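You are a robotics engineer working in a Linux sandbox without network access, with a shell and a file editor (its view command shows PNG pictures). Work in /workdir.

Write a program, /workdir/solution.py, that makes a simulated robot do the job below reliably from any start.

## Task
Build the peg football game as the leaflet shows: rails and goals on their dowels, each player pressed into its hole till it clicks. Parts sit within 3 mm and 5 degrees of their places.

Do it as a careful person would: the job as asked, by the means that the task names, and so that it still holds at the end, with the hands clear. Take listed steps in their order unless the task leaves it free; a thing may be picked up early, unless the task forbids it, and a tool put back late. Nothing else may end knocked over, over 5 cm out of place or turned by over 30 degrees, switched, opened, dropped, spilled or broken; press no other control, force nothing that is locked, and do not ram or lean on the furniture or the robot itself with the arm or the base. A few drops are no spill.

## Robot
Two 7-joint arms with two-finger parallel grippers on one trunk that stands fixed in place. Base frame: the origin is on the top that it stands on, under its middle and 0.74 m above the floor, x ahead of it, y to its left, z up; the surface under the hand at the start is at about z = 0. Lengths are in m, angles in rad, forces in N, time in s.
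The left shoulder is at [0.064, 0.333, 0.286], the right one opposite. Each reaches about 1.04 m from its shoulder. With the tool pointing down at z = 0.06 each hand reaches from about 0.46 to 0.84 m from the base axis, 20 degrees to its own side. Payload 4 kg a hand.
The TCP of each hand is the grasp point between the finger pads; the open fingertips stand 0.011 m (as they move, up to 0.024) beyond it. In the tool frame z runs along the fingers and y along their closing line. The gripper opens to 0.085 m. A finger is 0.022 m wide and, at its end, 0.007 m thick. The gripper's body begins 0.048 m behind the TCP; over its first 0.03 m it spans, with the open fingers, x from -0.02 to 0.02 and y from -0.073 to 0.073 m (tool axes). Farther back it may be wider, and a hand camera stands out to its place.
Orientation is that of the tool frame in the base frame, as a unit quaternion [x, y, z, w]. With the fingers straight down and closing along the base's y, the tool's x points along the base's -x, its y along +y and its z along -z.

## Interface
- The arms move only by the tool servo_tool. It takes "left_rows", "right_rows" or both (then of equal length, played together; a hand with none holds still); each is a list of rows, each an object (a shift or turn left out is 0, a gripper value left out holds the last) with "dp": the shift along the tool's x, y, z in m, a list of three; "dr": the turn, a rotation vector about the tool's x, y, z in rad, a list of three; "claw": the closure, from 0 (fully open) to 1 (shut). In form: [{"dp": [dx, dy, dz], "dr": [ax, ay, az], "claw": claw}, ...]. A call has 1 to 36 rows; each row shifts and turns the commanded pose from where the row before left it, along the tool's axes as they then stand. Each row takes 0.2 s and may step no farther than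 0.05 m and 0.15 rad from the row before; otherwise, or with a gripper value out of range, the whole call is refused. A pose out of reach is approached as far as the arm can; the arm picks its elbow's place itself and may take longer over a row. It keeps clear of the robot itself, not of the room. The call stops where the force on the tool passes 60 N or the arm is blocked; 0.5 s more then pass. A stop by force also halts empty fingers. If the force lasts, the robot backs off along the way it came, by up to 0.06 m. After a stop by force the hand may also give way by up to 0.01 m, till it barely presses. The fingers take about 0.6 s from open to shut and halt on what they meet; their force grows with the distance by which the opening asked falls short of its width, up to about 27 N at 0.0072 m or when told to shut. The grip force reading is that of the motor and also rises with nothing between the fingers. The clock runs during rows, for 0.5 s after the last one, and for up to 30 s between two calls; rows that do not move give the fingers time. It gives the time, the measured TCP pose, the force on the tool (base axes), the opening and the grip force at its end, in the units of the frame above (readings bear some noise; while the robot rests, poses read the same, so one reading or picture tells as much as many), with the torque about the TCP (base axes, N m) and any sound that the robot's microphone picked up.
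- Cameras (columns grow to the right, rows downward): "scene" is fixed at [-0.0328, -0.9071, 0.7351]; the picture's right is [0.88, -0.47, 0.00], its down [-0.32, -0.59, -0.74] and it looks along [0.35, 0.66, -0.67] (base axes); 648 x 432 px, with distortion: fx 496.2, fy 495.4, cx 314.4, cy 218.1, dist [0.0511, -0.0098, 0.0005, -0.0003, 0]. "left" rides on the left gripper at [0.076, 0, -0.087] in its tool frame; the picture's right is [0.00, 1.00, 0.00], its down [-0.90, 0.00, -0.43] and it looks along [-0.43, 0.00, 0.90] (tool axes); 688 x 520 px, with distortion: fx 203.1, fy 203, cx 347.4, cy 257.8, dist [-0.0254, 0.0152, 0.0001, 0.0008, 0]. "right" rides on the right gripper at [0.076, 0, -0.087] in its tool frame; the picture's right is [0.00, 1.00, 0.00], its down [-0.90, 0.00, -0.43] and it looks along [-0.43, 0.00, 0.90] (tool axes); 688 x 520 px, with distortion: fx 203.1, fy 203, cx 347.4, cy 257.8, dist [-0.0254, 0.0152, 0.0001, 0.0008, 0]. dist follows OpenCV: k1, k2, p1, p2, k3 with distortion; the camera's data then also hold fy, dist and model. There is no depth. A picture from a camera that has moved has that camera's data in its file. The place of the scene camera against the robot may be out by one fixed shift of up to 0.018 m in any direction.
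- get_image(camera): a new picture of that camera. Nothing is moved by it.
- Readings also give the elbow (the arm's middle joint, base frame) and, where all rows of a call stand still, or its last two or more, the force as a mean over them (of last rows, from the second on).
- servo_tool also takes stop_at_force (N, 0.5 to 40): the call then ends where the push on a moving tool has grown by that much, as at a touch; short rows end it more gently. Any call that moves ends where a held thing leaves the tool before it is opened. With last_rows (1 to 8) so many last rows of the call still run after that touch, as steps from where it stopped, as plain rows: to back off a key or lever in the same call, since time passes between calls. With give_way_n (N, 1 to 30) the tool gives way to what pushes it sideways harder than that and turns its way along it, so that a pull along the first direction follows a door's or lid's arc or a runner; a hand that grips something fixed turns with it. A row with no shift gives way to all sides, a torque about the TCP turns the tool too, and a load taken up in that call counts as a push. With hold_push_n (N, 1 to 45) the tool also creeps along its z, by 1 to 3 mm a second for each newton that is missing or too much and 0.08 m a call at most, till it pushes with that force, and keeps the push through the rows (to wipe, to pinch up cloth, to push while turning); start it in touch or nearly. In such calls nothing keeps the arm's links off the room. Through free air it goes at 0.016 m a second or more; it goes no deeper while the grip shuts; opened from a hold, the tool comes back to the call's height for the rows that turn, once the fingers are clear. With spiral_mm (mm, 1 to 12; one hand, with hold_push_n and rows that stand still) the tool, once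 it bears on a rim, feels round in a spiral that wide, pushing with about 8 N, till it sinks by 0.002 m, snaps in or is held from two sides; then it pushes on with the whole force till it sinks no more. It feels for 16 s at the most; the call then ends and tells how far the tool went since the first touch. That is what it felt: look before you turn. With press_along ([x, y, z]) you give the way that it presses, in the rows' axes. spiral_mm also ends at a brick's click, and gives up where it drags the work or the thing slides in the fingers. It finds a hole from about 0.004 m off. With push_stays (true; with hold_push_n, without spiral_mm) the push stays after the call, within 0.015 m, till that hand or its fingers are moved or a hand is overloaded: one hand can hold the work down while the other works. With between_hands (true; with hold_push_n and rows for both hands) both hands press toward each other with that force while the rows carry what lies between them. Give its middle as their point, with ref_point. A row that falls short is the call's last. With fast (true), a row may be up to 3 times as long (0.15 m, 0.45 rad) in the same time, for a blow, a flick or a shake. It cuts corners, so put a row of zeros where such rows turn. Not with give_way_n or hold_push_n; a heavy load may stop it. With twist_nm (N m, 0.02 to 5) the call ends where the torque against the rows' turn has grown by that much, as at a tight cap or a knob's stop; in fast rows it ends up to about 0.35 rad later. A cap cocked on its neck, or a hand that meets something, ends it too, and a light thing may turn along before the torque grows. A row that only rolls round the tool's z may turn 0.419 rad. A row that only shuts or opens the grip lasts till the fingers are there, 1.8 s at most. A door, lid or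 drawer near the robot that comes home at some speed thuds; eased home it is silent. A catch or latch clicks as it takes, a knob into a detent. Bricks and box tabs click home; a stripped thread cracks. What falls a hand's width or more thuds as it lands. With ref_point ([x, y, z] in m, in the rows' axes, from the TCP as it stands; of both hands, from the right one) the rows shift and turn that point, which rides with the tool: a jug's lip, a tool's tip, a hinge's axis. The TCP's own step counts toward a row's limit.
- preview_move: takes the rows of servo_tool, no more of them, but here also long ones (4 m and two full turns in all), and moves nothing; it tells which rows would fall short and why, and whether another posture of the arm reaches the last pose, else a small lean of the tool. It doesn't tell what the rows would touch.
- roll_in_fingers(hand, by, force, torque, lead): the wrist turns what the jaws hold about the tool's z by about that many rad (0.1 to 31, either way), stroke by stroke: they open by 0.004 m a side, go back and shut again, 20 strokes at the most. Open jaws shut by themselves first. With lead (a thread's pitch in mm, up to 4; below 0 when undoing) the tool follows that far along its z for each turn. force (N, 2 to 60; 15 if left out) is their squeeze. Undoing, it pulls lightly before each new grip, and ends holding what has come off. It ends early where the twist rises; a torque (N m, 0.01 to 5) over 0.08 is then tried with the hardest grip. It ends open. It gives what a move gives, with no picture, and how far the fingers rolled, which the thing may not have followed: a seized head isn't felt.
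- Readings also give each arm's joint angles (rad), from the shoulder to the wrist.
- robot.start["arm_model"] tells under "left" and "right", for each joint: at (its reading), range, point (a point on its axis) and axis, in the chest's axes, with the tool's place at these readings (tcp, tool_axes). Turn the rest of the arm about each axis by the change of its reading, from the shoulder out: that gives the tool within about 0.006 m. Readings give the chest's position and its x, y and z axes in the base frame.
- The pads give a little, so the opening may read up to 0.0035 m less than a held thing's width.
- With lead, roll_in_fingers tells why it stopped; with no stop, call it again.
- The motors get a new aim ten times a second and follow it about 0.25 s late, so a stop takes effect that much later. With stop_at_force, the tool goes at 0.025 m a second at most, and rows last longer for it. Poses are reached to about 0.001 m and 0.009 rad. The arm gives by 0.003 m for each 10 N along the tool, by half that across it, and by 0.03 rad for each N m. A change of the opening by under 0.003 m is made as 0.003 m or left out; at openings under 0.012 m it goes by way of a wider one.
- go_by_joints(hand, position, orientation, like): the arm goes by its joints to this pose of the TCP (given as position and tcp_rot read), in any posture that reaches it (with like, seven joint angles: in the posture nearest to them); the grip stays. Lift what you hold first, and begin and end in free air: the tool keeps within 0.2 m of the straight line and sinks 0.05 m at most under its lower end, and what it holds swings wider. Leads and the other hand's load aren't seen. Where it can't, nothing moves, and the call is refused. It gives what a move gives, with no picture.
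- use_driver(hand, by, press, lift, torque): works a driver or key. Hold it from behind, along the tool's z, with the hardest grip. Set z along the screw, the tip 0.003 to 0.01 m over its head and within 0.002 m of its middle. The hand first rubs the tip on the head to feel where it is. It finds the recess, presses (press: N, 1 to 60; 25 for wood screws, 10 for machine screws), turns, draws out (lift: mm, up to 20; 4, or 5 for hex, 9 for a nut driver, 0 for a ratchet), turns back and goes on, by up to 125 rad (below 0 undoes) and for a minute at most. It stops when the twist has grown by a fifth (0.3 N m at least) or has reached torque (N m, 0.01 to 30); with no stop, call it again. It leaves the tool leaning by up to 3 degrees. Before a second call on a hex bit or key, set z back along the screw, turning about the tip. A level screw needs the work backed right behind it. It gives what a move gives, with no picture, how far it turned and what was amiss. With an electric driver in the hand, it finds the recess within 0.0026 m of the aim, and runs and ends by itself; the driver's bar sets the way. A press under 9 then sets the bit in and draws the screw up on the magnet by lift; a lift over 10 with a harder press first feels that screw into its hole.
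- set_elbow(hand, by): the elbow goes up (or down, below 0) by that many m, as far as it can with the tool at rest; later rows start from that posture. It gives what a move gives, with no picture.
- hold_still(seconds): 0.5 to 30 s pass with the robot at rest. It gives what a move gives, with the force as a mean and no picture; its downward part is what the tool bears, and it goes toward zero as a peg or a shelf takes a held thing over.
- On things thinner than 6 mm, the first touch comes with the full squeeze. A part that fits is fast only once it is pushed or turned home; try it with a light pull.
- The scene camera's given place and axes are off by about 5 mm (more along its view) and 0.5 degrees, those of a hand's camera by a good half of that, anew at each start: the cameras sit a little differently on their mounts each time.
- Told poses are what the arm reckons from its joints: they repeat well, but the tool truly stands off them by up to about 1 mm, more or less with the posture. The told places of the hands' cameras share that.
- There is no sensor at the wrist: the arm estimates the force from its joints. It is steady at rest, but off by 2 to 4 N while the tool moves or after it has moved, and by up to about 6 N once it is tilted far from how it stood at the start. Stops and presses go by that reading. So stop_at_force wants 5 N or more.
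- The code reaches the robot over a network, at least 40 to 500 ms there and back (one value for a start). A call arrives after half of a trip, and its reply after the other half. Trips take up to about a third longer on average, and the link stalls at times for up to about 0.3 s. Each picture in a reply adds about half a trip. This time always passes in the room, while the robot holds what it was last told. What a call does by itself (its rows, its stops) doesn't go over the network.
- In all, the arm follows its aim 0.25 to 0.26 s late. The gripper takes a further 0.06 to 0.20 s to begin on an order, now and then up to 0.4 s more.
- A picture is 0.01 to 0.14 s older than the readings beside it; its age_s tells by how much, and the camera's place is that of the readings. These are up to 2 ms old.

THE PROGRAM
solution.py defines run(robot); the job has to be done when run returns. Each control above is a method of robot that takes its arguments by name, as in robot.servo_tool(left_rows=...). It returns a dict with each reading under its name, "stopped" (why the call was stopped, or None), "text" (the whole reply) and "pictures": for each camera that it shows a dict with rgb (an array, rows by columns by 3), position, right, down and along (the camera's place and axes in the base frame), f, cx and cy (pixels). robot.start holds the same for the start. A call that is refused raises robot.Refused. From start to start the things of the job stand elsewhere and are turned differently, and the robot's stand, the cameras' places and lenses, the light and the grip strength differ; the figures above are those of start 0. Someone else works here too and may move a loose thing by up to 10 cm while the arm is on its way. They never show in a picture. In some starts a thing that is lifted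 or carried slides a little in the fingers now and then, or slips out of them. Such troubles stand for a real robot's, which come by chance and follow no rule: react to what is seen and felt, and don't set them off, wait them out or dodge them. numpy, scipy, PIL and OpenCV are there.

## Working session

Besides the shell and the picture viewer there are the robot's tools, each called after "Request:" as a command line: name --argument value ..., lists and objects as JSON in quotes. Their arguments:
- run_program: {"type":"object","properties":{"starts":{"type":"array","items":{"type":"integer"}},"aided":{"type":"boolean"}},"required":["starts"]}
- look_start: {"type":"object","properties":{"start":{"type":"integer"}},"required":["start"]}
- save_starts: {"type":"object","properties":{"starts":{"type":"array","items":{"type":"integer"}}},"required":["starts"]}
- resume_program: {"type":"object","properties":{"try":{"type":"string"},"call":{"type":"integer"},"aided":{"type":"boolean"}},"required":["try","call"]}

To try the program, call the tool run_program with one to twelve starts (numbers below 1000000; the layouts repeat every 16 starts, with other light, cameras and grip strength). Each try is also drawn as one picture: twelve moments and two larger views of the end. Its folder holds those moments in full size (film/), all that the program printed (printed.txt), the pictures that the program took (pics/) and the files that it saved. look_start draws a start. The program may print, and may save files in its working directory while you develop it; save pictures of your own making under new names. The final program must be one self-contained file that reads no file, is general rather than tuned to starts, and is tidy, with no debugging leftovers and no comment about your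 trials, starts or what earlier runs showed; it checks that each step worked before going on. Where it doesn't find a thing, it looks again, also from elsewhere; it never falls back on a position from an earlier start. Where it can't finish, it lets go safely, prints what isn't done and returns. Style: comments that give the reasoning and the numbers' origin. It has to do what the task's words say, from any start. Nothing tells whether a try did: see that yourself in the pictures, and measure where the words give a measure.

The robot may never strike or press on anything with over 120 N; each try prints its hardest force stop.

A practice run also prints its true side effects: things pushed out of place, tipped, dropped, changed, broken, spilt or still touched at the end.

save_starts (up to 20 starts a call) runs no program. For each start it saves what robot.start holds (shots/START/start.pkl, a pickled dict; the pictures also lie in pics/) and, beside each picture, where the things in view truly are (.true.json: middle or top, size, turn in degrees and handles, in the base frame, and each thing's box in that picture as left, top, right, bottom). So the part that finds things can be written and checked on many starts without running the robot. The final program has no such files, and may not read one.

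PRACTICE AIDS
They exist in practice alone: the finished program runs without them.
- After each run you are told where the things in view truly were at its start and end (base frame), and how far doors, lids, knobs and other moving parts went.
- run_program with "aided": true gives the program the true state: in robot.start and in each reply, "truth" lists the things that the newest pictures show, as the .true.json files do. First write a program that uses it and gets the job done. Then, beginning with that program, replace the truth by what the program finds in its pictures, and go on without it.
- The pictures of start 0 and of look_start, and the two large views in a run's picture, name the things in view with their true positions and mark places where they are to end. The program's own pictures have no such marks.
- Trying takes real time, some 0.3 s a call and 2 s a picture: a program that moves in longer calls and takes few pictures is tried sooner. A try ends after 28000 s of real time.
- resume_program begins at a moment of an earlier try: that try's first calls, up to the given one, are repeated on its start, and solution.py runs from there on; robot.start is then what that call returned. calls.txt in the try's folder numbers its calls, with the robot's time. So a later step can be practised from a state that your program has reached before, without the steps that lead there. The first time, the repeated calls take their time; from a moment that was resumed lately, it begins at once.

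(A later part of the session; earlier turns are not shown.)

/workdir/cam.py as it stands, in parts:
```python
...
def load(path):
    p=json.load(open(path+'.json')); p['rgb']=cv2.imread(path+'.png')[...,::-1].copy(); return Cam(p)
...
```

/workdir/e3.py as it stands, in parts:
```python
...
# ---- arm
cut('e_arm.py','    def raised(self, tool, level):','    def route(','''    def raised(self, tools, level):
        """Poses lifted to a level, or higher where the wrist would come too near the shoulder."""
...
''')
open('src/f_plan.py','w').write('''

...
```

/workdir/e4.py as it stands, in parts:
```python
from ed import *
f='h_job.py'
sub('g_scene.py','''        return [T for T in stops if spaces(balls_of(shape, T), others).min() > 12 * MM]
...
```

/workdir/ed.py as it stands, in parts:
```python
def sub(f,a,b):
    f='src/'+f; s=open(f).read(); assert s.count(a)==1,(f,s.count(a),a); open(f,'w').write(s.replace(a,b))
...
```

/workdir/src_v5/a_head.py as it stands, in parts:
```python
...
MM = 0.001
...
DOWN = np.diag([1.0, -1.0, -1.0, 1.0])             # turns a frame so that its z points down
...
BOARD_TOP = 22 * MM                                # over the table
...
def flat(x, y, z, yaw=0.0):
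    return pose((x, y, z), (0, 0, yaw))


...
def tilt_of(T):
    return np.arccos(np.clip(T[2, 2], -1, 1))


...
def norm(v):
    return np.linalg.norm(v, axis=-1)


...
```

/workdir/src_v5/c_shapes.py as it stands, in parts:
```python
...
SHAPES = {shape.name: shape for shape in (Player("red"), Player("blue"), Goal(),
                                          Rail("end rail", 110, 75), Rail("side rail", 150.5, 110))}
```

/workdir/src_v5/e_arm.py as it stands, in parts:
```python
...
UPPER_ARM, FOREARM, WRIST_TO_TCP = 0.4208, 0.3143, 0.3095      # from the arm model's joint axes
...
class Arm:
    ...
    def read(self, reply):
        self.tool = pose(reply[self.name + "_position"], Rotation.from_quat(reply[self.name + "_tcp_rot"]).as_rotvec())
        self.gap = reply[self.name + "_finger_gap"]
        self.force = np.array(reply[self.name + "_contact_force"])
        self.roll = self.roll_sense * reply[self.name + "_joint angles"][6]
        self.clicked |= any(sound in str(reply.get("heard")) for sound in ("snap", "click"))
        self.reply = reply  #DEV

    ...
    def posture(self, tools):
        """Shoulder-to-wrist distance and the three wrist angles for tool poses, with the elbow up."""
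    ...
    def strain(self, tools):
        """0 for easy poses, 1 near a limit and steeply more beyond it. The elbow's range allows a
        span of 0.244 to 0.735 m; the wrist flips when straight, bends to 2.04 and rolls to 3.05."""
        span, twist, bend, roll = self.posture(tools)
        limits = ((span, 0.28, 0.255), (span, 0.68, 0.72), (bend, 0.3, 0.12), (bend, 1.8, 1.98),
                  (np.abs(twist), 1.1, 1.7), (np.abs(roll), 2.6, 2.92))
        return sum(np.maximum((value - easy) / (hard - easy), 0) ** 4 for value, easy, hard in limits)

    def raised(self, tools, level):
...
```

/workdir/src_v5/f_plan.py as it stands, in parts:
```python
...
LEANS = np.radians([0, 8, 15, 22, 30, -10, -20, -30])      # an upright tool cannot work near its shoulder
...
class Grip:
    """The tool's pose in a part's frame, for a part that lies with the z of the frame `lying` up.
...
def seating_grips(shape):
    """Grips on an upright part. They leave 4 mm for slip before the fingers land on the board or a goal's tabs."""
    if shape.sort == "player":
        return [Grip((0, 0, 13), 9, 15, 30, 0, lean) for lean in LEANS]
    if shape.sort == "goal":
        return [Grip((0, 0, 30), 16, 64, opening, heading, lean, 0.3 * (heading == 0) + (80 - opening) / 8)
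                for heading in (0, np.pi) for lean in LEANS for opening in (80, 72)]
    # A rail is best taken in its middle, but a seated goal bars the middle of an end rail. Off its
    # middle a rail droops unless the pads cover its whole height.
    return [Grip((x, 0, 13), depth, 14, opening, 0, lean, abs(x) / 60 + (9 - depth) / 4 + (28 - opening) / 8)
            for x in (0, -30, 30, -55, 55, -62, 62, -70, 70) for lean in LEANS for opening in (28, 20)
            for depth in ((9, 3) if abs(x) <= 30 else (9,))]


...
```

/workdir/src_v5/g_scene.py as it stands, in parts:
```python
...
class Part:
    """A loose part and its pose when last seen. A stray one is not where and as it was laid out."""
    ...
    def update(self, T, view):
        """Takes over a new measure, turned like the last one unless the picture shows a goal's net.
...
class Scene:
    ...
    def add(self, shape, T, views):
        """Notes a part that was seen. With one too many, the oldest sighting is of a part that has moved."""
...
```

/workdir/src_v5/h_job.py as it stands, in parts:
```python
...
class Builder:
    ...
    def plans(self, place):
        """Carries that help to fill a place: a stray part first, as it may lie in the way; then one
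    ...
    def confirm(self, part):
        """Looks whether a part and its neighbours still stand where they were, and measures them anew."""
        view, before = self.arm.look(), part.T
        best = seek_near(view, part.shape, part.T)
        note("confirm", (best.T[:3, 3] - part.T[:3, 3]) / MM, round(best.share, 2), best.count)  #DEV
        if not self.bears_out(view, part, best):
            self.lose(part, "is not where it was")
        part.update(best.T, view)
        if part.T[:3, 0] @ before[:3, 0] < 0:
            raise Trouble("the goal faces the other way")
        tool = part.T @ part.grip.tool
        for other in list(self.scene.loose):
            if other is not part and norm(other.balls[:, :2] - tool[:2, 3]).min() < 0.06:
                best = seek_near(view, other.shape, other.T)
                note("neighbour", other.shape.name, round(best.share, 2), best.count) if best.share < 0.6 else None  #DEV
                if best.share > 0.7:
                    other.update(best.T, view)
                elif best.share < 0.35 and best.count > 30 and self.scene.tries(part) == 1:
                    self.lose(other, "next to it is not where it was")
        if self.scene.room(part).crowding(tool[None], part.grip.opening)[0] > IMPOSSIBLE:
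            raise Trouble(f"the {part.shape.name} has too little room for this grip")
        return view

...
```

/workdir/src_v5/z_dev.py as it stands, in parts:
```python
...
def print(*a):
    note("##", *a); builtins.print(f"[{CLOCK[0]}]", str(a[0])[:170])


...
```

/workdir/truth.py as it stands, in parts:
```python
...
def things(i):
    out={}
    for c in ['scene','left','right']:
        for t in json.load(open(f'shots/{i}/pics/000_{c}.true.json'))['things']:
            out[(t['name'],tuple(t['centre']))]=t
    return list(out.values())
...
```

```bash
cd /workdir && cat rp.py t_plan.py t13.py nts.py x8.py x9.py cases.py; ls runs keep; df -h . | tail -1
```

```text
import glob,pickle,json,sys,re
__DROPS__=[]
exec(''.join(open(f).read() for f in sorted(glob.glob('src/[a-z]_*.py'))))
print=builtins.print
note=lambda *a:None
NM={'short end rail':'end rail','long side rail':'side rail'}
class Run:
    def __init__(s,run):
        s.d=d=(glob.glob(f'keep/{run}')+glob.glob(f'runs/{run}')+glob.glob(f'keep/{run}*')+glob.glob(f'runs/{run}*'))[0]; s.L=L=pickle.load(open(d+'/log.pkl','rb'))
        s.F=[f for f in sorted(glob.glob(d+'/pics/*.png'),key=lambda f:int(f.split('/')[-1].split('_')[0])) if not f.split('/')[-1].startswith('000_')]
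        s.mounts=[(int(m[0]),pose(np.array(m[1].split(),float)*MM,np.radians(np.array(m[2].split(),float)))) for m in re.findall(r'\[(\d+) \d+s p\d+\] mount \[(.*?)\] \[(.*?)\]',open((glob.glob(d+'/notes.txt')+[d+'/printed.txt'])[0]).read())]
        s.P=[]; last=L[0][2]; s.mount={'left':np.eye(4),'right':np.eye(4)}
        for i,(n,k,r) in enumerate(L):
            if 'right_position' in r: last=r
            if n=='get_image': s.P.append((i,k['camera'],r,last))
            for c,M in s.mounts:
                if c==i: s.mount[s.P[-1][1]]=M
    def view(s,p):
        i,h,r,last=s.P[p-1]; pic=dict(r['pictures'][h]); pic['rgb']=cv2.imread(s.F[p-1])[...,::-1]
        if h=='scene': return View(pic)
        T=pose(last[h+'_position'],Rotation.from_quat(last[h+'_tcp_rot']).as_rotvec())
        return View(pic,s.mount[h],T,last[h+'_finger_gap'])
    def truth(s,p,kind=''):
        return [t for t in s.P[p-1][2].get('truth',[]) if kind in NM.get(t['name'],t['name'])]
def draw(view,shape,T,half=40,scale=5,reach=1.5,at=None,label=''):
    pts,al=shape.contour(apply(inv(T),view.eye),T[2,:3]); pts,al=apply(T,pts),al@T[:3,:3].T
    c=np.round(view.project(T[:3,3]+0.015*UP) if at is None else at).astype(int)
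    hx,hy=(half,half) if np.isscalar(half) else half
    im=cv2.getRectSubPix(view.rgb,(2*hx+1,2*hy+1),(float(c[0]),float(c[1]))); im=cv2.resize(np.clip(255*(im/255)**0.7,0,255).astype(np.uint8),None,fx=scale,fy=scale,interpolation=cv2.INTER_CUBIC)[...,::-1].copy()
    seen=view.sees(pts)
    if seen.any():
      good,uv,n=shape.measure(view,pts[seen],al[seen],reach); pr=view.project(pts[seen])
      for p,u,g in zip(pr,uv,good):
        ok=g and norm(p-u)<0.9
        cv2.circle(im,tuple(np.round((p-c+(hx,hy)+0.5)*scale-0.5).astype(int).tolist()),1,(0,255,0) if ok else (255,0,255),-1)
    cv2.putText(im,label,(4,16),0,0.5,(0,255,255),1)
    return im
def sheet(ims,name='v/a.png'):
    n=max(1,min(len(ims),1400//ims[0].shape[1])); ims=list(ims)
    while len(ims)%n: ims.append(ims[0]*0)
    cv2.imwrite(name,np.vstack([np.hstack(ims[k:k+n]) for k in range(0,len(ims),n)]))
import pickle,sys,time
exec(open('solution.py').read())
from truth import things
NM={'short end rail':'end rail','long side rail':'side rail'}
class R:
    def preview_move(s,**k): return {'text':'ok'}
out=[]
def note(*a):
    if a[0]=='plan': out.append((a[2][0],float(a[3]),int(a[8]),round(a[6][0]),round(a[7]*1000)))
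for i in map(int,sys.argv[1:]):
    R.start=pickle.load(open(f'shots/{i}/start.pkl','rb')); b=Builder(R()); TT=things(i); sc=b.scene
    b.use=lambda arm:setattr(b,'arm',arm)
    t0=time.time(); b.start(); print('=====',i,[sc.missing(s) for s in SHAPES.values()],round(time.time()-t0,1))
    for t in TT:
        k=NM.get(t['name'],t['name'])
        if 'board' not in k and not any(norm(p.T[:2,3]-t['centre'][:2])<0.02 for p in sc.loose):
            T=flat(*t['centre'][:2],0.015 if 'player' in k else 0.004,np.radians(t['yaw'])); sc.loose.append(Part(SHAPES[k],T)); sc.homes.append((SHAPES[k],T))
    pl=[p.T[:2,3] for p in sc.loose if p.shape.sort=='player']; lo=np.array([t['centre'][:2] for t in TT if 'player' in t['name']]).min(0)
    for x in range(3):
        for y in range(4):
            q=lo+(0.055*x,0.052*y)
            if sc.missing(SHAPES['blue player'])>0 and all(norm(q-p)>0.02 for p in pl): sc.loose.append(Part(SHAPES['blue player'],flat(*q,0.015)))
    t0=time.time(); out.clear()
    for p in sc.places:
        try:
            part,seat=b.choose(p); sc.loose.remove(part)
        except Trouble as e: print(e)
        p.filled=True
    print(round(time.time()-t0,1),round(sc.room().farthest,3),max(o[1] for o in out[:-6]),out[-6:])
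exec(open('cases.py').read().split("if __name__")[0])
import time,os
cv2.setNumThreads(1)
C=load_cases(); kind=sys.argv[1]; only=list(map(int,sys.argv[2:]))
os.makedirs('cache',exist_ok=True)
class Rb:
    def preview_move(s,**k): return {'text':'ok'}
N=[]
note=lambda *a:N.append(a)
for k,c in enumerate(C):
    if kind in c['name'] and (not only or k in only):
        shape=SHAPES[c['name']]; sc=c['scene']; R=c['R']
        for m in re.findall(r'found (\w+(?: \w+)?) \[(.*?)\] (-?\d+)',open(R.d+'/notes.txt').read()):
            s=SHAPES[m[0]]
            if sum(h is s for h,_ in sc.homes)<sum(p.shape is s for p in sc.places): sc.homes.append((s,flat(*np.array(m[1].split(),float)*MM,np.radians(int(m[2])))))
        f=f'cache/{k}.pkl'
        if not os.path.exists(f):
            V=[R.view(p) for p in c['ps']]; sc.missing=lambda s:1; n=len(sc.loose); old=list(sc.loose); sc.note_strays(V,[shape])
            pickle.dump(([p.T for p in sc.loose if p.stray],[i for i,p in enumerate(old) if p not in sc.loose]),open(f,'wb')); sc.loose=old
        TT,gone=pickle.load(open(f,'rb')); sc.loose=[p for i,p in enumerate(sc.loose) if i not in gone]
        if not TT: print(k,'not found'); continue
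        part=Part(shape,TT[0]); part.stray=True; sc.loose=[p for p in sc.loose if p.shape is not shape or True]+[part]
        Rb.start=R.L[0][2]; b=Builder.__new__(Builder); b.robot=Rb(); b.arms=[Arm(b.robot,'right'),Arm(b.robot,'left')]; b.arm=b.arms[0]; b.scene=sc
        place=[p for p in sc.places if p.shape is shape and not p.filled][-1 if shape.sort=='player' else 0]
        s=f"{k} {c['name']} {(part.middle/MM).round()} tilt {np.degrees(tilt_of(part.T)):.0f} gone {len(gone)}:"; t0=time.time()
        for _ in range(4):
            o=next(b.plans(place),None)
            if o is None or o[3] is not part: s+=' NO PLAN'+('' if o is None else ' (other '+('place' if o[5].place else 'blocker')+')'); break
            cost,arm,grip,_,T,way=o; b.arm=arm
            s+=f" [{cost:.1f} {arm.name[0]} {grip.kind[0]} w{grip.width/MM:.0f}/{grip.opening/MM:.0f} tilt {np.degrees(tilt_of(T@grip.tool@DOWN)):.0f}>{np.degrees(tilt_of(way.T@grip.tool@DOWN)):.0f} "+('place' if way.place else f'hand {way.taker[1].kind[0]} '+('place' if way.taker[3].place else 'stop') if way.taker else 'up' if upright(way.T) else 'lying')+']'
            if way.place or way.taker: break
            part.T=way.T
        print(s,f'{time.time()-t0:.0f}s',flush=True)
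import sys,re,glob
run=sys.argv[1]; a=int(sys.argv[2]) if len(sys.argv)>2 else 0; z=int(sys.argv[3]) if len(sys.argv)>3 else 10**9
full=len(sys.argv)>2
d=(glob.glob(f'keep/{run}')+glob.glob(f'runs/{run}'))[0]; last=None
for l in open(d+'/notes.txt'):
    m=re.match(r'\[(\d+) \d+s p(\d+)\] (.*)',l)
    if not m or not a<=int(m[1])<=z: continue
    t=m[3].replace(' mm on the board','')
    if not full and not (t.startswith(('##','fallen','DROP','forgot','offered','short','stopped')) or t.startswith('plan') and ('to place' not in t or re.search(r'tilts \[ ?[3-9]\d',t))): continue
    if t==last: continue
    last=t; print(f'{m[1]} p{m[2]}',re.sub(r' +',' ',t)[:230])
from rp import *
def scene_from(R,V,ps):
    sc=Scene(); sc.board=find_board(V[0],BOARD_TOP)
    return sc
for run,ps in (('017_start0',(137,138,139)),('017_start3',(157,158,159))):
    R=Run(run); V=[R.view(p) for p in ps]; shape=SHAPES['end rail']
    print({(t['name'],tuple(t['centre']),t['yaw'],t['tilt']) for p in ps for t in R.truth(p,'rail')})
    for view,(size,colour,ways) in itertools.product(V,shape.marks):
        size=np.array(size)*MM; print('view',view.eye,size)
        for strip in find_strips(view,0.03,size,colour,ends=False,count=8):
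            g=poses_under(V,view,shape,strip,size,ways)
            print('   ',strip[:2,3]/MM,round(np.degrees(yaw_of(strip))),[(round(s,2),(T[:3,3]/MM).round(),round(np.degrees(tilt_of(T)))) for s,T in g[:1]])
import pickle,glob,numpy as np
from scipy.spatial.transform import Rotation as Ro
np.set_printoptions(suppress=True,precision=3,linewidth=200)
ok=[];bad=[];J=[]
for d in sorted(glob.glob('runs/01[1567]*')):
    try: L=pickle.load(open(d+'/log.pkl','rb'))
    except Exception: continue
    last=-9
    for i,(n,k,r) in enumerate(L):
        if n!='servo_tool': continue
        h='left' if 'left_rows' in k else 'right'; s=1 if h=='left' else -1
        p=np.array(r[h+'_position']); z=Ro.from_quat(r[h+'_tcp_rot']).as_matrix()[:,2]; w=p-0.3095*z
        dist=np.hypot(w[0]-0.064,w[1]+s*0.333); m=np.hypot(w[0],w[1])
        row=(round(dist,3),round(m,3),d[5:],i,h,w.round(3),np.round(r[h+'_elbow'],2))
        if 'out of reach' in r['text']:
            if i>last+60 and 'meet' in r['text']: bad.append(row+('body' if 'body' in r['text'] else 'arm',))
            last=i
        else: ok.append(row); J.append((-s*r[h+'_joint angles'][0],d[5:],i,h,p,r[h+'_joint angles']))
for b in bad: print('BAD',*b)
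seen=set()
for o in sorted(ok,key=lambda o:o[0]):
    if (o[2],o[3]//40) not in seen and len(seen)<14: seen.add((o[2],o[3]//40)); print(*o)
seen=set(); print('mast')
for o in sorted(ok,key=lambda o:o[1]):
    if (o[2],o[3]//40) not in seen and len(seen)<6: seen.add((o[2],o[3]//40)); print(*o)
seen=set(); print('j1')
for o in sorted(J,key=lambda o:-abs(o[0])):
    if (o[1]) not in seen and len(seen)<12: seen.add((o[1])); print(*o)
exec(open('rp.py').read())
import ast
def load_cases(pattern='016'):
    out=[]
    for d in sorted(glob.glob(f'keep/{pattern}*'),key=lambda d:int(d.split('start')[1])):
        R=Run(d[5:])
        for l in open(d+'/notes.txt'):
            if 'CASE' in l:
                name,ps,spot,u,board,filled,loose=ast.literal_eval(l.split('CASE ',1)[1].replace('np.float64',''))
                # truth: the thing of that name nearest to the hand when it was let go
                i=R.P[ps[0]-1][0] if ps else None
                cand=[t for p in ps for t in R.truth(p,name)]
                sc=Scene(); sc.board=np.array(board)
                for k in filled: sc.places[k].filled=True
                sc.loose=[Part(SHAPES[n],np.array(T)) for n,T in loose]
                known=[apply(sc.board,p.seat[:3,3]) for p in sc.places if p.filled and p.shape.name==name]+[q.T[:3,3] for q in sc.loose if q.shape.name==name]
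                cand=[t for t in cand if all(norm(np.array(t['centre'])[:2]-k[:2])>0.006 for k in known)]
                t=min(cand,key=lambda t:norm(np.array(t['centre'])[:2]-spot[:2])) if cand else None
                out.append(dict(R=R,run=d[5:],name=name,ps=ps,spot=np.array(spot),u=u,scene=sc,t=t,cand=cand))
    return out
if __name__=='__main__':
    C=load_cases()
    for k,c in enumerate(C):
        t=c['t']; print(k,c['run'][4:],c['name'],c['ps'],c['u'],t and (t['centre'],t['yaw'],t['tilt'],round(norm(np.array(t['centre'])[:2]-c['spot'][:2])*1000)))
keep:
011_start18
011_start19
011_start21
011_start23
011_start25
011_start27
011_start28
011_start30
015_start40
015_start41
015_start43
015_start45
015_start46
015_start47
015_start48
016_start0
016_start1
016_start10
016_start11
016_start13
016_start2
016_start3
016_start4
016_start5
016_start6
016_start7
016_start9
017_start0
017_start1
017_start12
017_start2
017_start3
017_start5
017_start7
017_start9

runs:
002_start0
003_start0
004_start0
005_start0
006_start0
007_start0
008_start0
009_start0
010_start17
010_start26
011_start18
011_start19
011_start21
011_start23
011_start25
011_start27
011_start28
011_start30
012_start19
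013_start18
014_start0
014_start18
014_start23
014_start25
014_start32
014_start33
014_start34
014_start35
014_start36
014_start37
014_start38
014_start39
015_start40
015_start41
015_start42
015_start43
015_start44
015_start45
015_start46
015_start47
015_start48
015_start49
015_start50
015_start51
016_start0
016_start1
016_start10
016_start11
016_start13
016_start2
016_start3
016_start4
016_start5
016_start6
016_start7
016_start9
017_start0
017_start1
017_start12
017_start2
017_start3
017_start5
017_start7
017_start9
/dev/vda        252G   11G   71G  13% /
```

```bash
cd /workdir && cat oor.py; python3 oor.py 017 | cut -c1-260 | head -40; python3 x9.py | cut -c1-220
```

```text
import pickle,sys,glob,re
for d in sorted(glob.glob('runs/'+sys.argv[1]+'*')):
    try: L=pickle.load(open(d+'/log.pkl','rb'))
    except Exception as e: print(d,e); continue
    last=-9
    for i,(n,k,r) in enumerate(L):
        t=r.get('text','')
        if n=='servo_tool' and 'out of reach' in t:
            if i>last+2: print(d,i,[l for l in t.splitlines() if 'out of reach' in l][0][:600])
            last=i
runs/017_start1 764 left hand out of reach, approached as far as the arm can: row 25 (row 25: the arm would meet the robot's body; short by 0.014 m and 0.105 rad)
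runs/017_start12 555 left hand out of reach, approached as far as the arm can: row 7 (row 7: the arm would meet the other arm; short by 0.011 m and 0.122 rad)
runs/017_start7 270 left hand out of reach, approached as far as the arm can: row 5 (row 5: the arm would meet the other arm; short by 0.035 m and 0.087 rad)
runs/017_start7 787 right hand out of reach, approached as far as the arm can: row 10 (row 10: joint 1 at its end (1 is at the shoulder); short by 0.003 m and 0.017 rad)
runs/017_start7 861 left hand out of reach, approached as far as the arm can: row 1 (row 1: the arm would meet the other arm; short by 0.011 m and 0.0 rad)
runs/017_start7 881 left hand out of reach, approached as far as the arm can: row 1 (row 1: the arm would meet the other arm; short by 0.035 m and 0.0 rad)
runs/017_start7 901 left hand out of reach, approached as far as the arm can: row 1 (row 1: the arm would meet the other arm; short by 0.035 m and 0.0 rad)
runs/017_start7 921 left hand out of reach, approached as far as the arm can: row 1 (row 1: the arm would meet the other arm; short by 0.035 m and 0.0 rad)
runs/017_start7 941 left hand out of reach, approached as far as the arm can: row 1 (row 1: the arm would meet the other arm; short by 0.035 m and 0.0 rad)
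runs/017_start7 961 left hand out of reach, approached as far as the arm can: row 1 (row 1: the arm would meet the other arm; short by 0.035 m and 0.0 rad)
runs/017_start7 981 left hand out of reach, approached as far as the arm can: row 1 (row 1: the arm would meet the other arm; short by 0.035 m and 0.0 rad)
runs/017_start7 1001 left hand out of reach, approached as far as the arm can: row 1 (row 1: the arm would meet the other arm; short by 0.035 m and 0.0 rad)
runs/017_start7 1021 left hand out of reach, approached as far as the arm can: row 1 (row 1: the arm would meet the other arm; short by 0.035 m and 0.0 rad)
runs/017_start7 1041 left hand out of reach, approached as far as the arm can: row 1 (row 1: the arm would meet the other arm; short by 0.035 m and 0.0 rad)
runs/017_start7 1059 left hand out of reach, approached as far as the arm can: row 1 (row 1: the arm would meet the other arm; short by 0.035 m and 0.0 rad)
runs/017_start7 1077 left hand out of reach, approached as far as the arm can: row 1 (row 1: the arm would meet the other arm; short by 0.035 m and 0.0 rad)
runs/017_start7 1095 left hand out of reach, approached as far as the arm can: row 1 (row 1: the arm would meet the other arm; short by 0.035 m and 0.0 rad)
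runs/017_start7 1113 left hand out of reach, approached as far as the arm can: row 1 (row 1: the arm would meet the other arm; short by 0.035 m and 0.0 rad)
runs/017_start7 1131 left hand out of reach, approached as far as the arm can: row 1 (row 1: the arm would meet the other arm; short by 0.035 m and 0.0 rad)
runs/017_start7 1149 left hand out of reach, approached as far as the arm can: row 1 (row 1: the arm would meet the other arm; short by 0.035 m and 0.0 rad)
runs/017_start7 1167 left hand out of reach, approached as far as the arm can: row 1 (row 1: the arm would meet the other arm; short by 0.035 m and 0.0 rad)
runs/017_start7 1185 left hand out of reach, approached as far as the arm can: row 1 (row 1: the arm would meet the other arm; short by 0.035 m and 0.0 rad)
runs/017_start7 1203 left hand out of reach, approached as far as the arm can: row 1 (row 1: the arm would meet the other arm; short by 0.035 m and 0.0 rad)
runs/017_start7 1221 left hand out of reach, approached as far as the arm can: row 1 (row 1: the arm would meet the other arm; short by 0.035 m and 0.0 rad)
runs/017_start7 1242 left hand out of reach, approached as far as the arm can: row 1 (row 1: the arm would meet the other arm; short by 0.035 m and 0.0 rad)
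runs/017_start7 1263 left hand out of reach, approached as far as the arm can: row 1 (row 1: the arm would meet the other arm; short by 0.035 m and 0.0 rad)
runs/017_start7 1284 left hand out of reach, approached as far as the arm can: row 1 (row 1: the arm would meet the other arm; short by 0.035 m and 0.0 rad)
runs/017_start7 1305 left hand out of reach, approached as far as the arm can: row 1 (row 1: the arm would meet the other arm; short by 0.035 m and 0.0 rad)
runs/017_start7 1326 left hand out of reach, approached as far as the arm can: row 1 (row 1: the arm would meet the other arm; short by 0.035 m and 0.0 rad)
runs/017_start7 1347 left hand out of reach, approached as far as the arm can: row 1 (row 1: the arm would meet the other arm; short by 0.035 m and 0.0 rad)
runs/017_start7 1368 left hand out of reach, approached as far as the arm can: row 1 (row 1: the arm would meet the other arm; short by 0.035 m and 0.0 rad)
runs/017_start7 1389 left hand out of reach, approached as far as the arm can: row 1 (row 1: the arm would meet the other arm; short by 0.035 m and 0.0 rad)
runs/017_start7 1410 left hand out of reach, approached as far as the arm can: row 1 (row 1: the arm would meet the other arm; short by 0.035 m and 0.0 rad)
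runs/017_start7 1431 left hand out of reach, approached as far as the arm can: row 1 (row 1: the arm would meet the other arm; short by 0.035 m and 0.0 rad)
BAD 0.129 0.39 015_start41 145 left [ 0.193 -0.339  0.44 ] [ 0.17 -0.03  0.48] body
BAD 0.128 0.357 015_start41 421 left [ 0.188 -0.303  0.435] [0.2  0.   0.51] body
BAD 0.13 0.363 015_start41 1623 left [ 0.192 -0.309  0.435] [ 0.13 -0.01  0.52] body
BAD 0.131 0.391 015_start46 141 left [ 0.195 -0.339  0.441] [ 0.17 -0.03  0.48] body
BAD 0.128 0.349 015_start46 402 left [ 0.187 -0.295  0.433] [0.2  0.01 0.52] body
BAD 0.132 0.362 015_start46 625 left [ 0.193 -0.306  0.44 ] [ 0.17 -0.    0.52] body
BAD 0.128 0.341 015_start47 110 left [ 0.184 -0.288  0.441] [0.14 0.01 0.54] body
BAD 0.13 0.351 015_start47 444 left [ 0.189 -0.296  0.438] [ 0.12 -0.    0.53] body
BAD 0.129 0.357 015_start47 998 left [ 0.189 -0.302  0.439] [ 0.16 -0.    0.53] body
BAD 0.13 0.359 015_start47 1710 left [ 0.191 -0.304  0.438] [ 0.14 -0.01  0.53] body
BAD 0.098 0.373 017_start1 764 left [ 0.162 -0.336  0.429] [ 0.2  -0.03  0.47] body
BAD 0.106 0.233 017_start12 555 left [ 0.044 -0.229  0.331] [ 0.05 -0.    0.55] arm
BAD 0.159 0.351 017_start7 270 left [ 0.213 -0.279  0.472] [0.19 0.03 0.55] arm
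BAD 0.113 0.379 017_start7 861 left [ 0.177 -0.336  0.42 ] [ 0.19 -0.03  0.47] arm
0.098 0.373 017_start1 795 left [ 0.162 -0.336  0.426] [ 0.2  -0.03  0.46]
0.11 0.37 017_start2 185 left [ 0.174 -0.327  0.374] [ 0.16 -0.03  0.48]
0.112 0.366 015_start47 880 left [ 0.175 -0.321  0.374] [ 0.15 -0.03  0.49]
0.113 0.368 015_start47 813 left [ 0.177 -0.323  0.376] [ 0.13 -0.03  0.49]
0.113 0.372 017_start12 402 left [ 0.177 -0.328  0.344] [ 0.02 -0.07  0.42]
0.113 0.379 017_start7 839 left [ 0.177 -0.335  0.39 ] [ 0.19 -0.03  0.46]
0.113 0.379 017_start7 840 left [ 0.177 -0.336  0.374] [ 0.19 -0.03  0.46]
0.115 0.357 017_start5 285 left [ 0.177 -0.31   0.376] [ 0.11 -0.03  0.5 ]
0.116 0.393 011_start30 534 left [ 0.179 -0.35   0.369] [ 0.17 -0.04  0.44]
0.118 0.275 017_start2 140 left [ 0.136 -0.239  0.342] [ 0.02 -0.01  0.52]
0.122 0.379 015_start51 496 left [ 0.186 -0.33   0.374] [ 0.12 -0.04  0.48]
0.123 0.377 015_start47 878 left [ 0.187 -0.327  0.377] [ 0.15 -0.03  0.48]
0.124 0.376 015_start47 945 left [ 0.188 -0.325  0.375] [ 0.16 -0.03  0.48]
0.125 0.356 017_start1 340 left [ 0.186 -0.304  0.306] [ 0.13 -0.04  0.47]
mast
0.286 0.078 017_start2 234 right [0.062 0.047 0.306] [ 0.08 -0.05  0.6 ]
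0.29 0.098 016_start10 363 right [0.088 0.044 0.377] [ 0.11 -0.12  0.65]
0.364 0.099 015_start42 461 right [ 0.095 -0.029  0.374] [ 0.1  -0.15  0.66]
0.352 0.1 015_start43 478 left [0.098 0.018 0.414] [0.15 0.19 0.67]
0.29 0.1 016_start10 359 right [0.089 0.044 0.376] [ 0.11 -0.12  0.64]
0.352 0.102 015_start43 480 left [0.101 0.017 0.356] [0.17 0.13 0.64]
j1
-3.082 017_start3 342 right [ 0.272 -0.455  0.125] [-3.082, -0.253, -2.332, 2.372, -0.323, 0.618, 0.716]
3.061 017_start7 415 right [ 0.314 -0.098  0.062] [3.061, -0.89, 1.941, 2.21, 1.147, 0.93, -1.045]
-2.468 015_start46 1468 left [0.248 0.152 0.216] [2.468, -0.422, 1.361, 2.21, 0.475, 1.075, -0.613]
-2.457 015_start41 999 left [0.252 0.152 0.214] [2.457, -0.36, 1.429, 2.203, 0.412, 1.038, -0.51]
-2.454 015_start47 804 left [0.255 0.152 0.215] [2.454, -0.372, 1.417, 2.199, 0.428, 1.042, -0.531]
1.953 017_start5 825 right [0.172 0.017 0.127] [1.953, 0.529, 0.974, 2.07, -0.593, 0.845, -0.45]
1.806 016_start1 411 right [0.195 0.035 0.124] [1.806, 0.539, 0.836, 1.988, -0.527, 0.848, -0.688]
-1.791 017_start12 572 left [ 0.231 -0.209  0.086] [1.791, 1.037, 0.145, 1.389, 0.881, 1.187, -2.353]
-1.765 017_start2 206 left [ 0.241 -0.123  0.06 ] [1.765, 0.689, 0.555, 2.203, 0.356, -0.136, -0.991]
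1.749 017_start0 584 right [0.194 0.034 0.122] [1.749, 0.511, 0.74, 1.995, -0.469, 0.812, -0.752]
1.721 015_start50 399 right [0.169 0.033 0.125] [1.721, 0.461, 0.595, 2.012, -0.354, 0.773, -0.955]
1.705 016_start13 432 right [0.257 0.182 0.127] [1.705, 0.908, 0.995, 1.403, -0.766, 1.251, -0.66]
```

```bash
cd /workdir && cat truth.py; ls shots; python3 - <<'E'
from truth import things
for t in things(3): print(t)
E
```

```text
import json,pickle
def things(i):
    out={}
    for c in ['scene','left','right']:
        for t in json.load(open(f'shots/{i}/pics/000_{c}.true.json'))['things']:
            out[(t['name'],tuple(t['centre']))]=t
    return list(out.values())
if __name__=='__main__':
  for i in range(16):
    T=things(i); d=pickle.load(open(f'shots/{i}/start.pkl','rb'))
    print(i,'L',d['left_position'],d['left_tcp_rot'],'R',d['right_position'],d['right_tcp_rot'],'chest',d['chest position'],'scene',d['pictures']['scene']['position'])
    for t in T:
        if 'player' not in t['name']: print('   ',t['name'],t['centre'],t['size'],t['yaw'],t['foot_top_z'])
    P=[t for t in T if 'player' in t['name']]
    print('    players',len(P),sum('red' in t['name'] for t in P),sorted({t['centre'][0] for t in P}),sorted({t['centre'][1] for t in P}),{t['yaw'] for t in P},{tuple(t['size']) for t in P},{tuple(t['foot_top_z']) for t in P})
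0
1
10
11
12
13
14
15
2
3
4
5
6
7
8
9
{'name': 'football board', 'centre': [0.283, -0.214, 0.016], 'size': [0.33, 0.22, 0.032], 'yaw': -87.0, 'tilt': 0, 'foot_top_z': [0.0, 0.032], 'box': [411, 11, 724, 215]}
{'name': 'long side rail', 'centre': [0.31, 0.174, 0.014], 'size': [0.301, 0.014, 0.02], 'yaw': 3.0, 'tilt': 0, 'foot_top_z': [0.004, 0.024], 'box': [689, 208, 723, 246]}
{'name': 'short end rail', 'centre': [0.295, 0.058, 0.014], 'size': [0.22, 0.014, 0.02], 'yaw': 2.0, 'tilt': 0, 'foot_top_z': [0.004, 0.024], 'box': [644, 101, 734, 218]}
{'name': 'goal', 'centre': [0.377, -0.51, 0.024], 'size': [0.022, 0.092, 0.04], 'yaw': 0.0, 'tilt': 0, 'foot_top_z': [0.004, 0.044], 'box': [313, 193, 364, 210]}
{'name': 'long side rail', 'centre': [0.312, 0.126, 0.014], 'size': [0.301, 0.014, 0.02], 'yaw': 3.0, 'tilt': 0, 'foot_top_z': [0.004, 0.024], 'box': [658, 165, 726, 247]}
{'name': 'short end rail', 'centre': [0.317, 0.025, 0.014], 'size': [0.22, 0.014, 0.02], 'yaw': 3.0, 'tilt': 0, 'foot_top_z': [0.004, 0.024], 'box': [612, 60, 742, 229]}
{'name': 'goal', 'centre': [0.437, -0.51, 0.024], 'size': [0.022, 0.092, 0.04], 'yaw': 0.0, 'tilt': 0, 'foot_top_z': [0.004, 0.044], 'box': [315, 224, 363, 242]}
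{'name': 'red player', 'centre': [0.315, -0.588, 0.026], 'size': [0.015, 0.015, 0.043], 'yaw': -90.0, 'tilt': 0, 'foot_top_z': [0.005, 0.047], 'box': [284, 157, 297, 167]}
{'name': 'red player', 'centre': [0.26, -0.588, 0.026], 'size': [0.015, 0.015, 0.043], 'yaw': -90.0, 'tilt': 0, 'foot_top_z': [0.005, 0.047], 'box': [278, 115, 293, 129]}
{'name': 'red player', 'centre': [0.205, -0.536, 0.026], 'size': [0.015, 0.015, 0.043], 'yaw': -90.0, 'tilt': 0, 'foot_top_z': [0.005, 0.047], 'box': [311, 65, 324, 85]}
{'name': 'red player', 'centre': [0.315, -0.536, 0.026], 'size': [0.015, 0.015, 0.043], 'yaw': -90.0, 'tilt': 0, 'foot_top_z': [0.005, 0.047], 'box': [317, 157, 327, 167]}
{'name': 'red player', 'centre': [0.205, -0.432, 0.026], 'size': [0.015, 0.015, 0.043], 'yaw': -90.0, 'tilt': 0, 'foot_top_z': [0.005, 0.047], 'box': [386, 65, 400, 86]}
{'name': 'red player', 'centre': [0.205, -0.484, 0.026], 'size': [0.015, 0.015, 0.043], 'yaw': -90.0, 'tilt': 0, 'foot_top_z': [0.005, 0.047], 'box': [350, 65, 361, 86]}
{'name': 'blue player', 'centre': [0.26, -0.432, 0.026], 'size': [0.015, 0.015, 0.043], 'yaw': -90.0, 'tilt': 0, 'foot_top_z': [0.005, 0.047], 'box': [383, 115, 395, 130]}
{'name': 'blue player', 'centre': [0.26, -0.536, 0.026], 'size': [0.015, 0.015, 0.043], 'yaw': -90.0, 'tilt': 0, 'foot_top_z': [0.005, 0.047], 'box': [314, 115, 326, 129]}
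{'name': 'blue player', 'centre': [0.315, -0.484, 0.026], 'size': [0.015, 0.015, 0.043], 'yaw': -90.0, 'tilt': 0, 'foot_top_z': [0.005, 0.047], 'box': [349, 158, 359, 167]}
```

```bash
cd /workdir && cat > t15.py <<'E'
# nominal planning over the 16 layouts, from the parts found in earlier runs
exec(open('rp.py').read())
from truth import things
import time
cv2.setNumThreads(1)
class Rb:
    def preview_move(s,**k): return {'text':'ok'}
def layout(i):
    sc=Scene(); t=[t for t in things(i) if 'board' in t['name']][0]
    d=[d for d in sorted(glob.glob('runs/01[4567]*'))[::-1] if int(d.split('start')[1])%16==i and glob.glob(d+'/log.pkl')][0]
    txt=open((glob.glob(d+'/notes.txt')+[d+'/printed.txt'])[0]).read()
    for m in re.findall(r'found (\w+(?: \w+)?) \[(.*?)\] (-?\d+)',txt):
        s=SHAPES[m[0]]; T=flat(*np.array(m[1].split(),float)*MM,np.radians(int(m[2])))
        if sum(h is s for h,_ in sc.homes)<sum(p.shape is s for p in sc.places) and all(norm(T[:2,3]-H[:2,3])>0.012 for _,H in sc.homes): sc.homes.append((s,T)); sc.loose.append(Part(s,T))
    sc.board=flat(*t['centre'][:2],BOARD_TOP,np.radians(t['yaw']))
    st=pickle.load(open(d+'/log.pkl','rb'))[0][2]
    Rb.start=st; b=Builder.__new__(Builder); b.robot=Rb(); b.arms=[Arm(b.robot,'right'),Arm(b.robot,'left')]; b.arm=b.arms[0]; b.scene=sc
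    return b
if __name__=='__main__':
  for i in map(int,sys.argv[1:]):
    b=layout(i); sc=b.scene; out=[]; t0=time.time()
    for p in sc.places:
        o=next(b.plans(p),None)
        if o is None: out.append('NONE'); p.filled=True; continue
        cost,arm,grip,part,T,way=o[:6]; b.arm=arm
        w=[X@grip.tool for X in (T,way.T)]; w=[X[:3,3]-WRIST_TO_TCP*X[:3,2] for X in w]
        d=min(norm((x-arm.shoulder*(1,-1,1))[:2]) for x in w)
        out.append(f"{arm.name[0]}{cost:.0f}/{np.degrees(tilt_of(T@grip.tool@DOWN)):.0f}"+(f"(d{d*1000:.0f})" if d<0.19 else '')+('' if way.place else 'STOP'))
        sc.loose.remove(part); p.filled=True
    print(i,len(sc.homes),' '.join(out),f'{time.time()-t0:.0f}s',flush=True)
E
(python3 t15.py 0 1 2 3 4 5 6 7 > v/o1.txt & python3 t15.py 8 9 10 11 12 13 14 15 > v/o2.txt; wait); cat v/o1.txt v/o2.txt
```

```text
0 18 r0/0 r0/8 r0/0 r0/0 r0/8 r0/15 r0/0 r0/0 r0/0 r0/8 r0/8 r0/8 r0/8 r0/10 r1/8 r1/8 r0/8 r1/22 5s
1 18 r0/0 r0/0 r0/0 r0/8 r0/15 r0/15 r0/8 r0/15 r0/0 r0/0 r0/8 r0/8 r0/0 r2/10 r1/8 r1/0 r0/15 r0/0 6s
2 18 r0/0 r0/0 r0/0 r0/8 r0/15 r0/15 r0/8 r0/15 r0/0 r0/0 r0/8 r0/8 r0/0 r1/15 r1/8 r1/0 r0/15 r0/0 5s
3 18 r0/0 r0/0 r0/0 r0/8 r0/15 r0/15 r0/8 r0/15 r0/8 r0/0 r0/8 r0/8 r0/0 r1/15 r12/8 r1/0 l1/0(d163) l0/0 5s
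4 18 r0/0 r0/0 r0/0 r0/8 r0/8 r0/15 r0/0 r0/8 r0/0 r0/0 r0/8 r0/8 r0/0 r0/10 r1/8 r1/8 r0/15 r1/8 5s
5 18 r0/0 r0/0 r0/0 r0/8 r0/15 r1/22 r0/15 r0/0 r0/8 r0/8 r0/8 r0/8 r1/8 r3/20 r3/8 r1/8 r0/0 r0/8 6s
6 18 r0/0 r0/0 r0/0 r0/8 r0/15 r1/15 r0/0 r0/8 r0/0 r0/0 r0/8 r0/8 r0/0 r2/8 r1/8 r1/0 r0/15 r4/0 5s
7 18 r0/15 r0/15 r0/8 r0/0 r0/0 r0/15 r0/0 r0/0 r0/0 r0/8 r0/8 r0/8 r5/20 r0/0 r1/0 r1/8 r0/0 r0/15 5s
8 18 r0/0 r0/0 r0/0 r0/8 r0/8 r0/15 r0/8 r0/15 r0/8 r0/0 r0/8 r0/8 r0/0 r1/10 r1/8 r1/0 r1/22 r0/0 5s
9 18 r0/0 r0/0 r0/0 r0/8 r0/8 r0/15 r0/8 r0/0 r0/8 r0/8 r0/8 r0/8 r0/0 r2/20 r1/0 r1/0 r0/0 r0/8 5s
10 18 r0/0 r0/8 r0/8 r0/15 r0/15 r1/15 r0/0 r0/0 r0/0 r0/8 r0/8 r1/22 r0/0 r2/0 r1/0(d172) l2/0 l0/0 l0/8 5s
11 18 r0/0 r0/8 r0/8 r0/15 r0/15 r1/15 r0/0 r0/0 r0/0 r0/8 r0/8 r1/22 r1/0 l5/10 l4/0 r2/8(d121) l1/8 l0/0 5s
12 18 r0/0 r0/0 r0/0 r0/8 r0/8 r0/15 r0/0 r0/8 r0/0 r0/0 r0/8 r0/8 r0/0 r0/10 r1/8 r1/8 r0/15 r0/8 6s
13 18 r0/0 r0/0 r0/0 r0/8 r0/15 r0/15 r0/8 r0/15 r0/8 r0/0 r0/8 r0/8 r0/0 r3/20 r1/8 r1/0 r0/15 r0/0 5s
14 18 r0/0 r0/0 r0/0 r0/8 r0/8 r0/15 r0/8 r0/8 r0/0 r0/0 r0/8 r0/8 r0/0 r1/10 r1/8 r1/0 r0/15 r0/0 6s
15 18 r0/0 r0/0 r0/0 r0/8 r0/15 r0/15 r0/8 r0/15 r0/8 r0/0 r0/8 r0/8 r0/0 r1/8 r1/8 r1/0 l1/0(d167) l0/0 5s
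```

```bash
cd /workdir && python3 - <<'E'
from ed import *
sub('f_plan.py','''        return [Grip((0, 0, 13), 9, 15, 30, 0, lean) for lean in LEANS]''',
'''        # A hand that leans the other way sees a player too nearly from above to measure it.
        return [Grip((0, 0, 13), 9, 15, 30, 0, lean) for lean in LEANS if lean >= 0]''')
sub('h_job.py','''                if best.share > 0.7:
                    other.update(best.T, view)''','''                if best.share > 0.7 and best.count > 30:
                    other.update(best.T, view)''')
sub('e_arm.py','''        span of 0.244 to 0.735 m; the wrist flips when straight, bends to 2.04 and rolls to 3.05."""
        span, twist, bend, roll = self.posture(tools)
        limits = ((span, 0.28, 0.255), (span, 0.68, 0.72), (bend, 0.3, 0.12), (bend, 1.8, 1.98),
                  (np.abs(twist), 1.1, 1.7), (np.abs(roll), 2.6, 2.92))''','''        span of 0.244 to 0.735 m; the wrist flips when straight, bends to 2.04 and rolls to 3.05.
        The forearm meets the other arm when the wrist comes within 0.16 m of that arm's foot."""
        span, twist, bend, roll = self.posture(tools)
        across = norm((tools[..., :3, 3] - WRIST_TO_TCP * tools[..., :3, 2] - self.shoulder * (1, -1, 1))[..., :2])
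        limits = ((span, 0.28, 0.255), (span, 0.68, 0.72), (bend, 0.3, 0.12), (bend, 1.8, 1.98),
                  (np.abs(twist), 1.1, 1.7), (np.abs(roll), 2.6, 2.92), (across, 0.2, 0.178))''')
E
(python3 t15.py 0 1 2 3 4 5 6 7 > v/o1.txt & python3 t15.py 8 9 10 11 12 13 14 15 > v/o2.txt; wait); cat v/o1.txt v/o2.txt
```

```text
0 18 r0/0 r0/8 r0/0 r0/0 r0/8 r0/15 r0/0 r0/0 r0/0 r0/8 r0/8 r0/8 r0/8 r0/10 r1/8 r1/8 r0/8 r1/22 5s
1 18 r0/0 r0/0 r0/0 r0/8 r0/15 r0/15 r0/8 r0/15 r0/0 r0/0 r0/8 r0/8 r0/0 r2/10 r1/8 r1/0 r0/15 r0/0 5s
2 18 r0/0 r0/0 r0/0 r0/8 r0/15 r0/15 r0/8 r0/15 r0/0 r0/0 r0/8 r0/8 r0/0 r1/15 r1/8 r1/0 r0/15 r0/0 5s
3 18 r0/0 r0/0 r0/0 r0/8 r0/15 r0/15 r0/8 r0/15 r0/8 r0/0 r0/8 r0/8 r0/0 r1/15 r12/8 r1/0 r1/22 r0/0 4s
4 18 r0/0 r0/0 r0/0 r0/8 r0/8 r0/15 r0/0 r0/8 r0/0 r0/0 r0/8 r0/8 r0/0 r0/10 r1/8 r1/8 r0/15 r1/8 5s
5 18 r0/0 r0/0 r0/0 r0/8 r0/15 r1/22 r0/15 r0/0 r0/8 r0/8 r0/8 r0/8 r1/8 r3/20 r3/8 r1/8 r0/0 r0/8 5s
6 18 r0/0 r0/0 r0/0 r0/8 r0/15 r1/15 r0/0 r0/8 r0/0 r0/0 r0/8 r0/8 r0/0 r2/8 r1/8 r1/0 r0/15 r4/0 4s
7 18 r0/15 r0/15 r0/8 r0/0 r0/0 r0/15 r0/0 r0/0 r0/0 r0/8 r0/8 r0/8 r5/20 r0/0 r1/0 r1/8 r0/0 r0/15 4s
8 18 r0/0 r0/0 r0/0 r0/8 r0/8 r0/15 r0/8 r0/15 r0/8 r0/0 r0/8 r0/8 r0/0 r1/10 r1/8 r1/0 r1/22 r0/0 4s
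9 18 r0/0 r0/0 r0/0 r0/8 r0/8 r0/15 r0/8 r0/0 r0/8 r0/8 r0/8 r0/8 r0/0 r2/20 r1/0 r1/0 r0/0 r0/8 4s
10 18 r0/0 r0/8 r0/8 r0/15 r0/15 r1/15 r0/0 r0/0 r0/0 r0/8 r0/8 r1/22 r0/0 r2/0 r3/10 l2/0 l0/0 l0/8 5s
11 18 r0/0 r0/8 r0/8 r0/15 r0/15 r1/15 r0/0 r0/0 r0/0 r0/8 r0/8 r1/22 r1/0 l5/10 l4/0 l2/22 l0/8 l0/0 5s
12 18 r0/0 r0/0 r0/0 r0/8 r0/8 r0/15 r0/0 r0/8 r0/0 r0/0 r0/8 r0/8 r0/0 r0/10 r1/8 r1/8 r0/15 r0/8 5s
13 18 r0/0 r0/0 r0/0 r0/8 r0/15 r0/15 r0/8 r0/15 r0/8 r0/0 r0/8 r0/8 r0/0 r3/20 r1/8 r1/0 r0/15 r0/0 5s
14 18 r0/0 r0/0 r0/0 r0/8 r0/8 r0/15 r0/8 r0/8 r0/0 r0/0 r0/8 r0/8 r0/0 r1/10 r1/8 r1/0 r0/15 r0/0 5s
15 18 r0/0 r0/0 r0/0 r0/8 r0/15 r0/15 r0/8 r0/15 r0/8 r0/0 r0/8 r0/8 r0/0 r1/8 r1/8 r1/0 r1/22 r0/0 5s
```

```bash
cd /workdir && python3 - <<'E'
import pickle,glob,numpy as np
np.set_printoptions(suppress=True,precision=2,linewidth=200)
seen=set()
for d in sorted(glob.glob('runs/01[57]*')):
    try: L=pickle.load(open(d+'/log.pkl','rb'))
    except Exception: continue
    for i,(n,k,r) in enumerate(L):
        if n!='servo_tool': continue
        h='left' if 'left_rows' in k else 'right'; s=1 if h=='left' else -1
        p=np.array(r[h+'_position']); 
        if np.linalg.norm(p-(0.064+0.34*np.cos(.6),s*(0.333+0.34*np.sin(.6)),0.256))<0.02:
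            key=(h,tuple(np.round(np.array(r[h+'_joint angles'])[:3]*2)))
            if key not in seen: seen.add(key); print(d,i,h,r[h+'_joint angles'],r[h+'_tcp_rot'])
E
```

```text
runs/015_start40 1 right [-0.649, 0.136, -0.047, 1.883, 0.002, 1.122, 0.002] [0.955, -0.296, 0.0, -0.003]
runs/015_start40 16 left [0.065, 0.161, 0.78, 1.906, -0.126, 1.131, 0.166] [0.956, 0.294, -0.002, 0.002]
runs/015_start40 669 right [-0.084, 0.14, 0.592, 1.902, -0.086, 1.126, 0.108] [0.955, -0.296, -0.001, 0.0]
runs/015_start41 147 left [-0.351, 0.129, 0.293, 1.895, -0.044, 1.124, 0.061] [0.955, 0.296, 0.0, 0.001]
runs/015_start41 423 left [-0.044, 0.141, 0.639, 1.909, -0.091, 1.117, 0.115] [0.955, 0.297, 0.001, -0.002]
runs/015_start41 476 left [0.372, 0.229, 1.192, 1.911, -0.236, 1.154, 0.302] [0.955, 0.298, 0.001, 0.001]
runs/015_start41 529 left [1.417, -0.527, 1.564, 1.916, 0.555, 1.281, -0.625] [0.957, 0.292, -0.001, -0.001]
runs/015_start42 1 right [-1.11, 0.175, -0.59, 1.873, 0.106, 1.122, -0.117] [0.955, -0.296, 0.002, 0.001]
runs/015_start42 16 left [-0.508, 0.138, 0.112, 1.883, -0.017, 1.124, 0.026] [0.955, 0.297, -0.001, 0.001]
runs/015_start42 468 right [0.084, 0.154, 0.799, 1.906, -0.12, 1.126, 0.161] [0.955, -0.296, 0.001, 0.001]
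runs/015_start44 21 left [0.44, 0.279, 1.312, 1.916, -0.297, 1.169, 0.387] [0.956, 0.292, 0.001, 0.002]
runs/015_start46 394 right [-0.278, 0.148, 0.374, 1.883, -0.058, 1.129, 0.077] [0.956, -0.293, -0.004, 0.0]
runs/015_start46 1528 left [1.445, -0.374, 1.751, 1.913, 0.405, 1.196, -0.443] [0.955, 0.297, -0.003, -0.004]
runs/017_start0 662 right [0.353, 0.232, 1.166, 1.908, -0.23, 1.157, 0.298] [0.955, -0.295, -0.002, -0.001]
runs/017_start1 442 left [-0.904, 0.166, -0.347, 1.864, 0.059, 1.127, -0.063] [0.956, 0.295, -0.002, 0.003]
runs/017_start1 762 right [-1.253, 0.211, -0.773, 1.861, 0.159, 1.138, -0.175] [0.956, -0.295, -0.002, -0.002]
runs/017_start2 920 right [-0.819, 0.148, -0.25, 1.873, 0.042, 1.124, -0.047] [0.955, -0.296, 0.0, 0.001]
runs/017_start3 1878 left [-1.606, 0.689, -1.649, 1.859, 0.696, 1.4, -0.808] [0.955, 0.295, -0.001, 0.001]
runs/017_start5 717 right [0.52, 0.386, 1.513, 1.918, -0.417, 1.225, 0.534] [0.955, -0.297, 0.003, -0.002]
runs/017_start7 232 right [1.424, -0.525, 1.585, 1.908, 0.545, 1.278, -0.609] [0.956, -0.294, -0.003, -0.003]
runs/017_start7 433 right [1.515, -0.866, 1.272, 1.911, 0.812, 1.564, -0.995] [0.955, -0.297, 0.0, -0.001]
runs/017_start7 807 right [1.56, -0.972, 1.192, 1.915, 0.88, 1.662, -1.086] [0.956, -0.295, 0.003, -0.003]
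```

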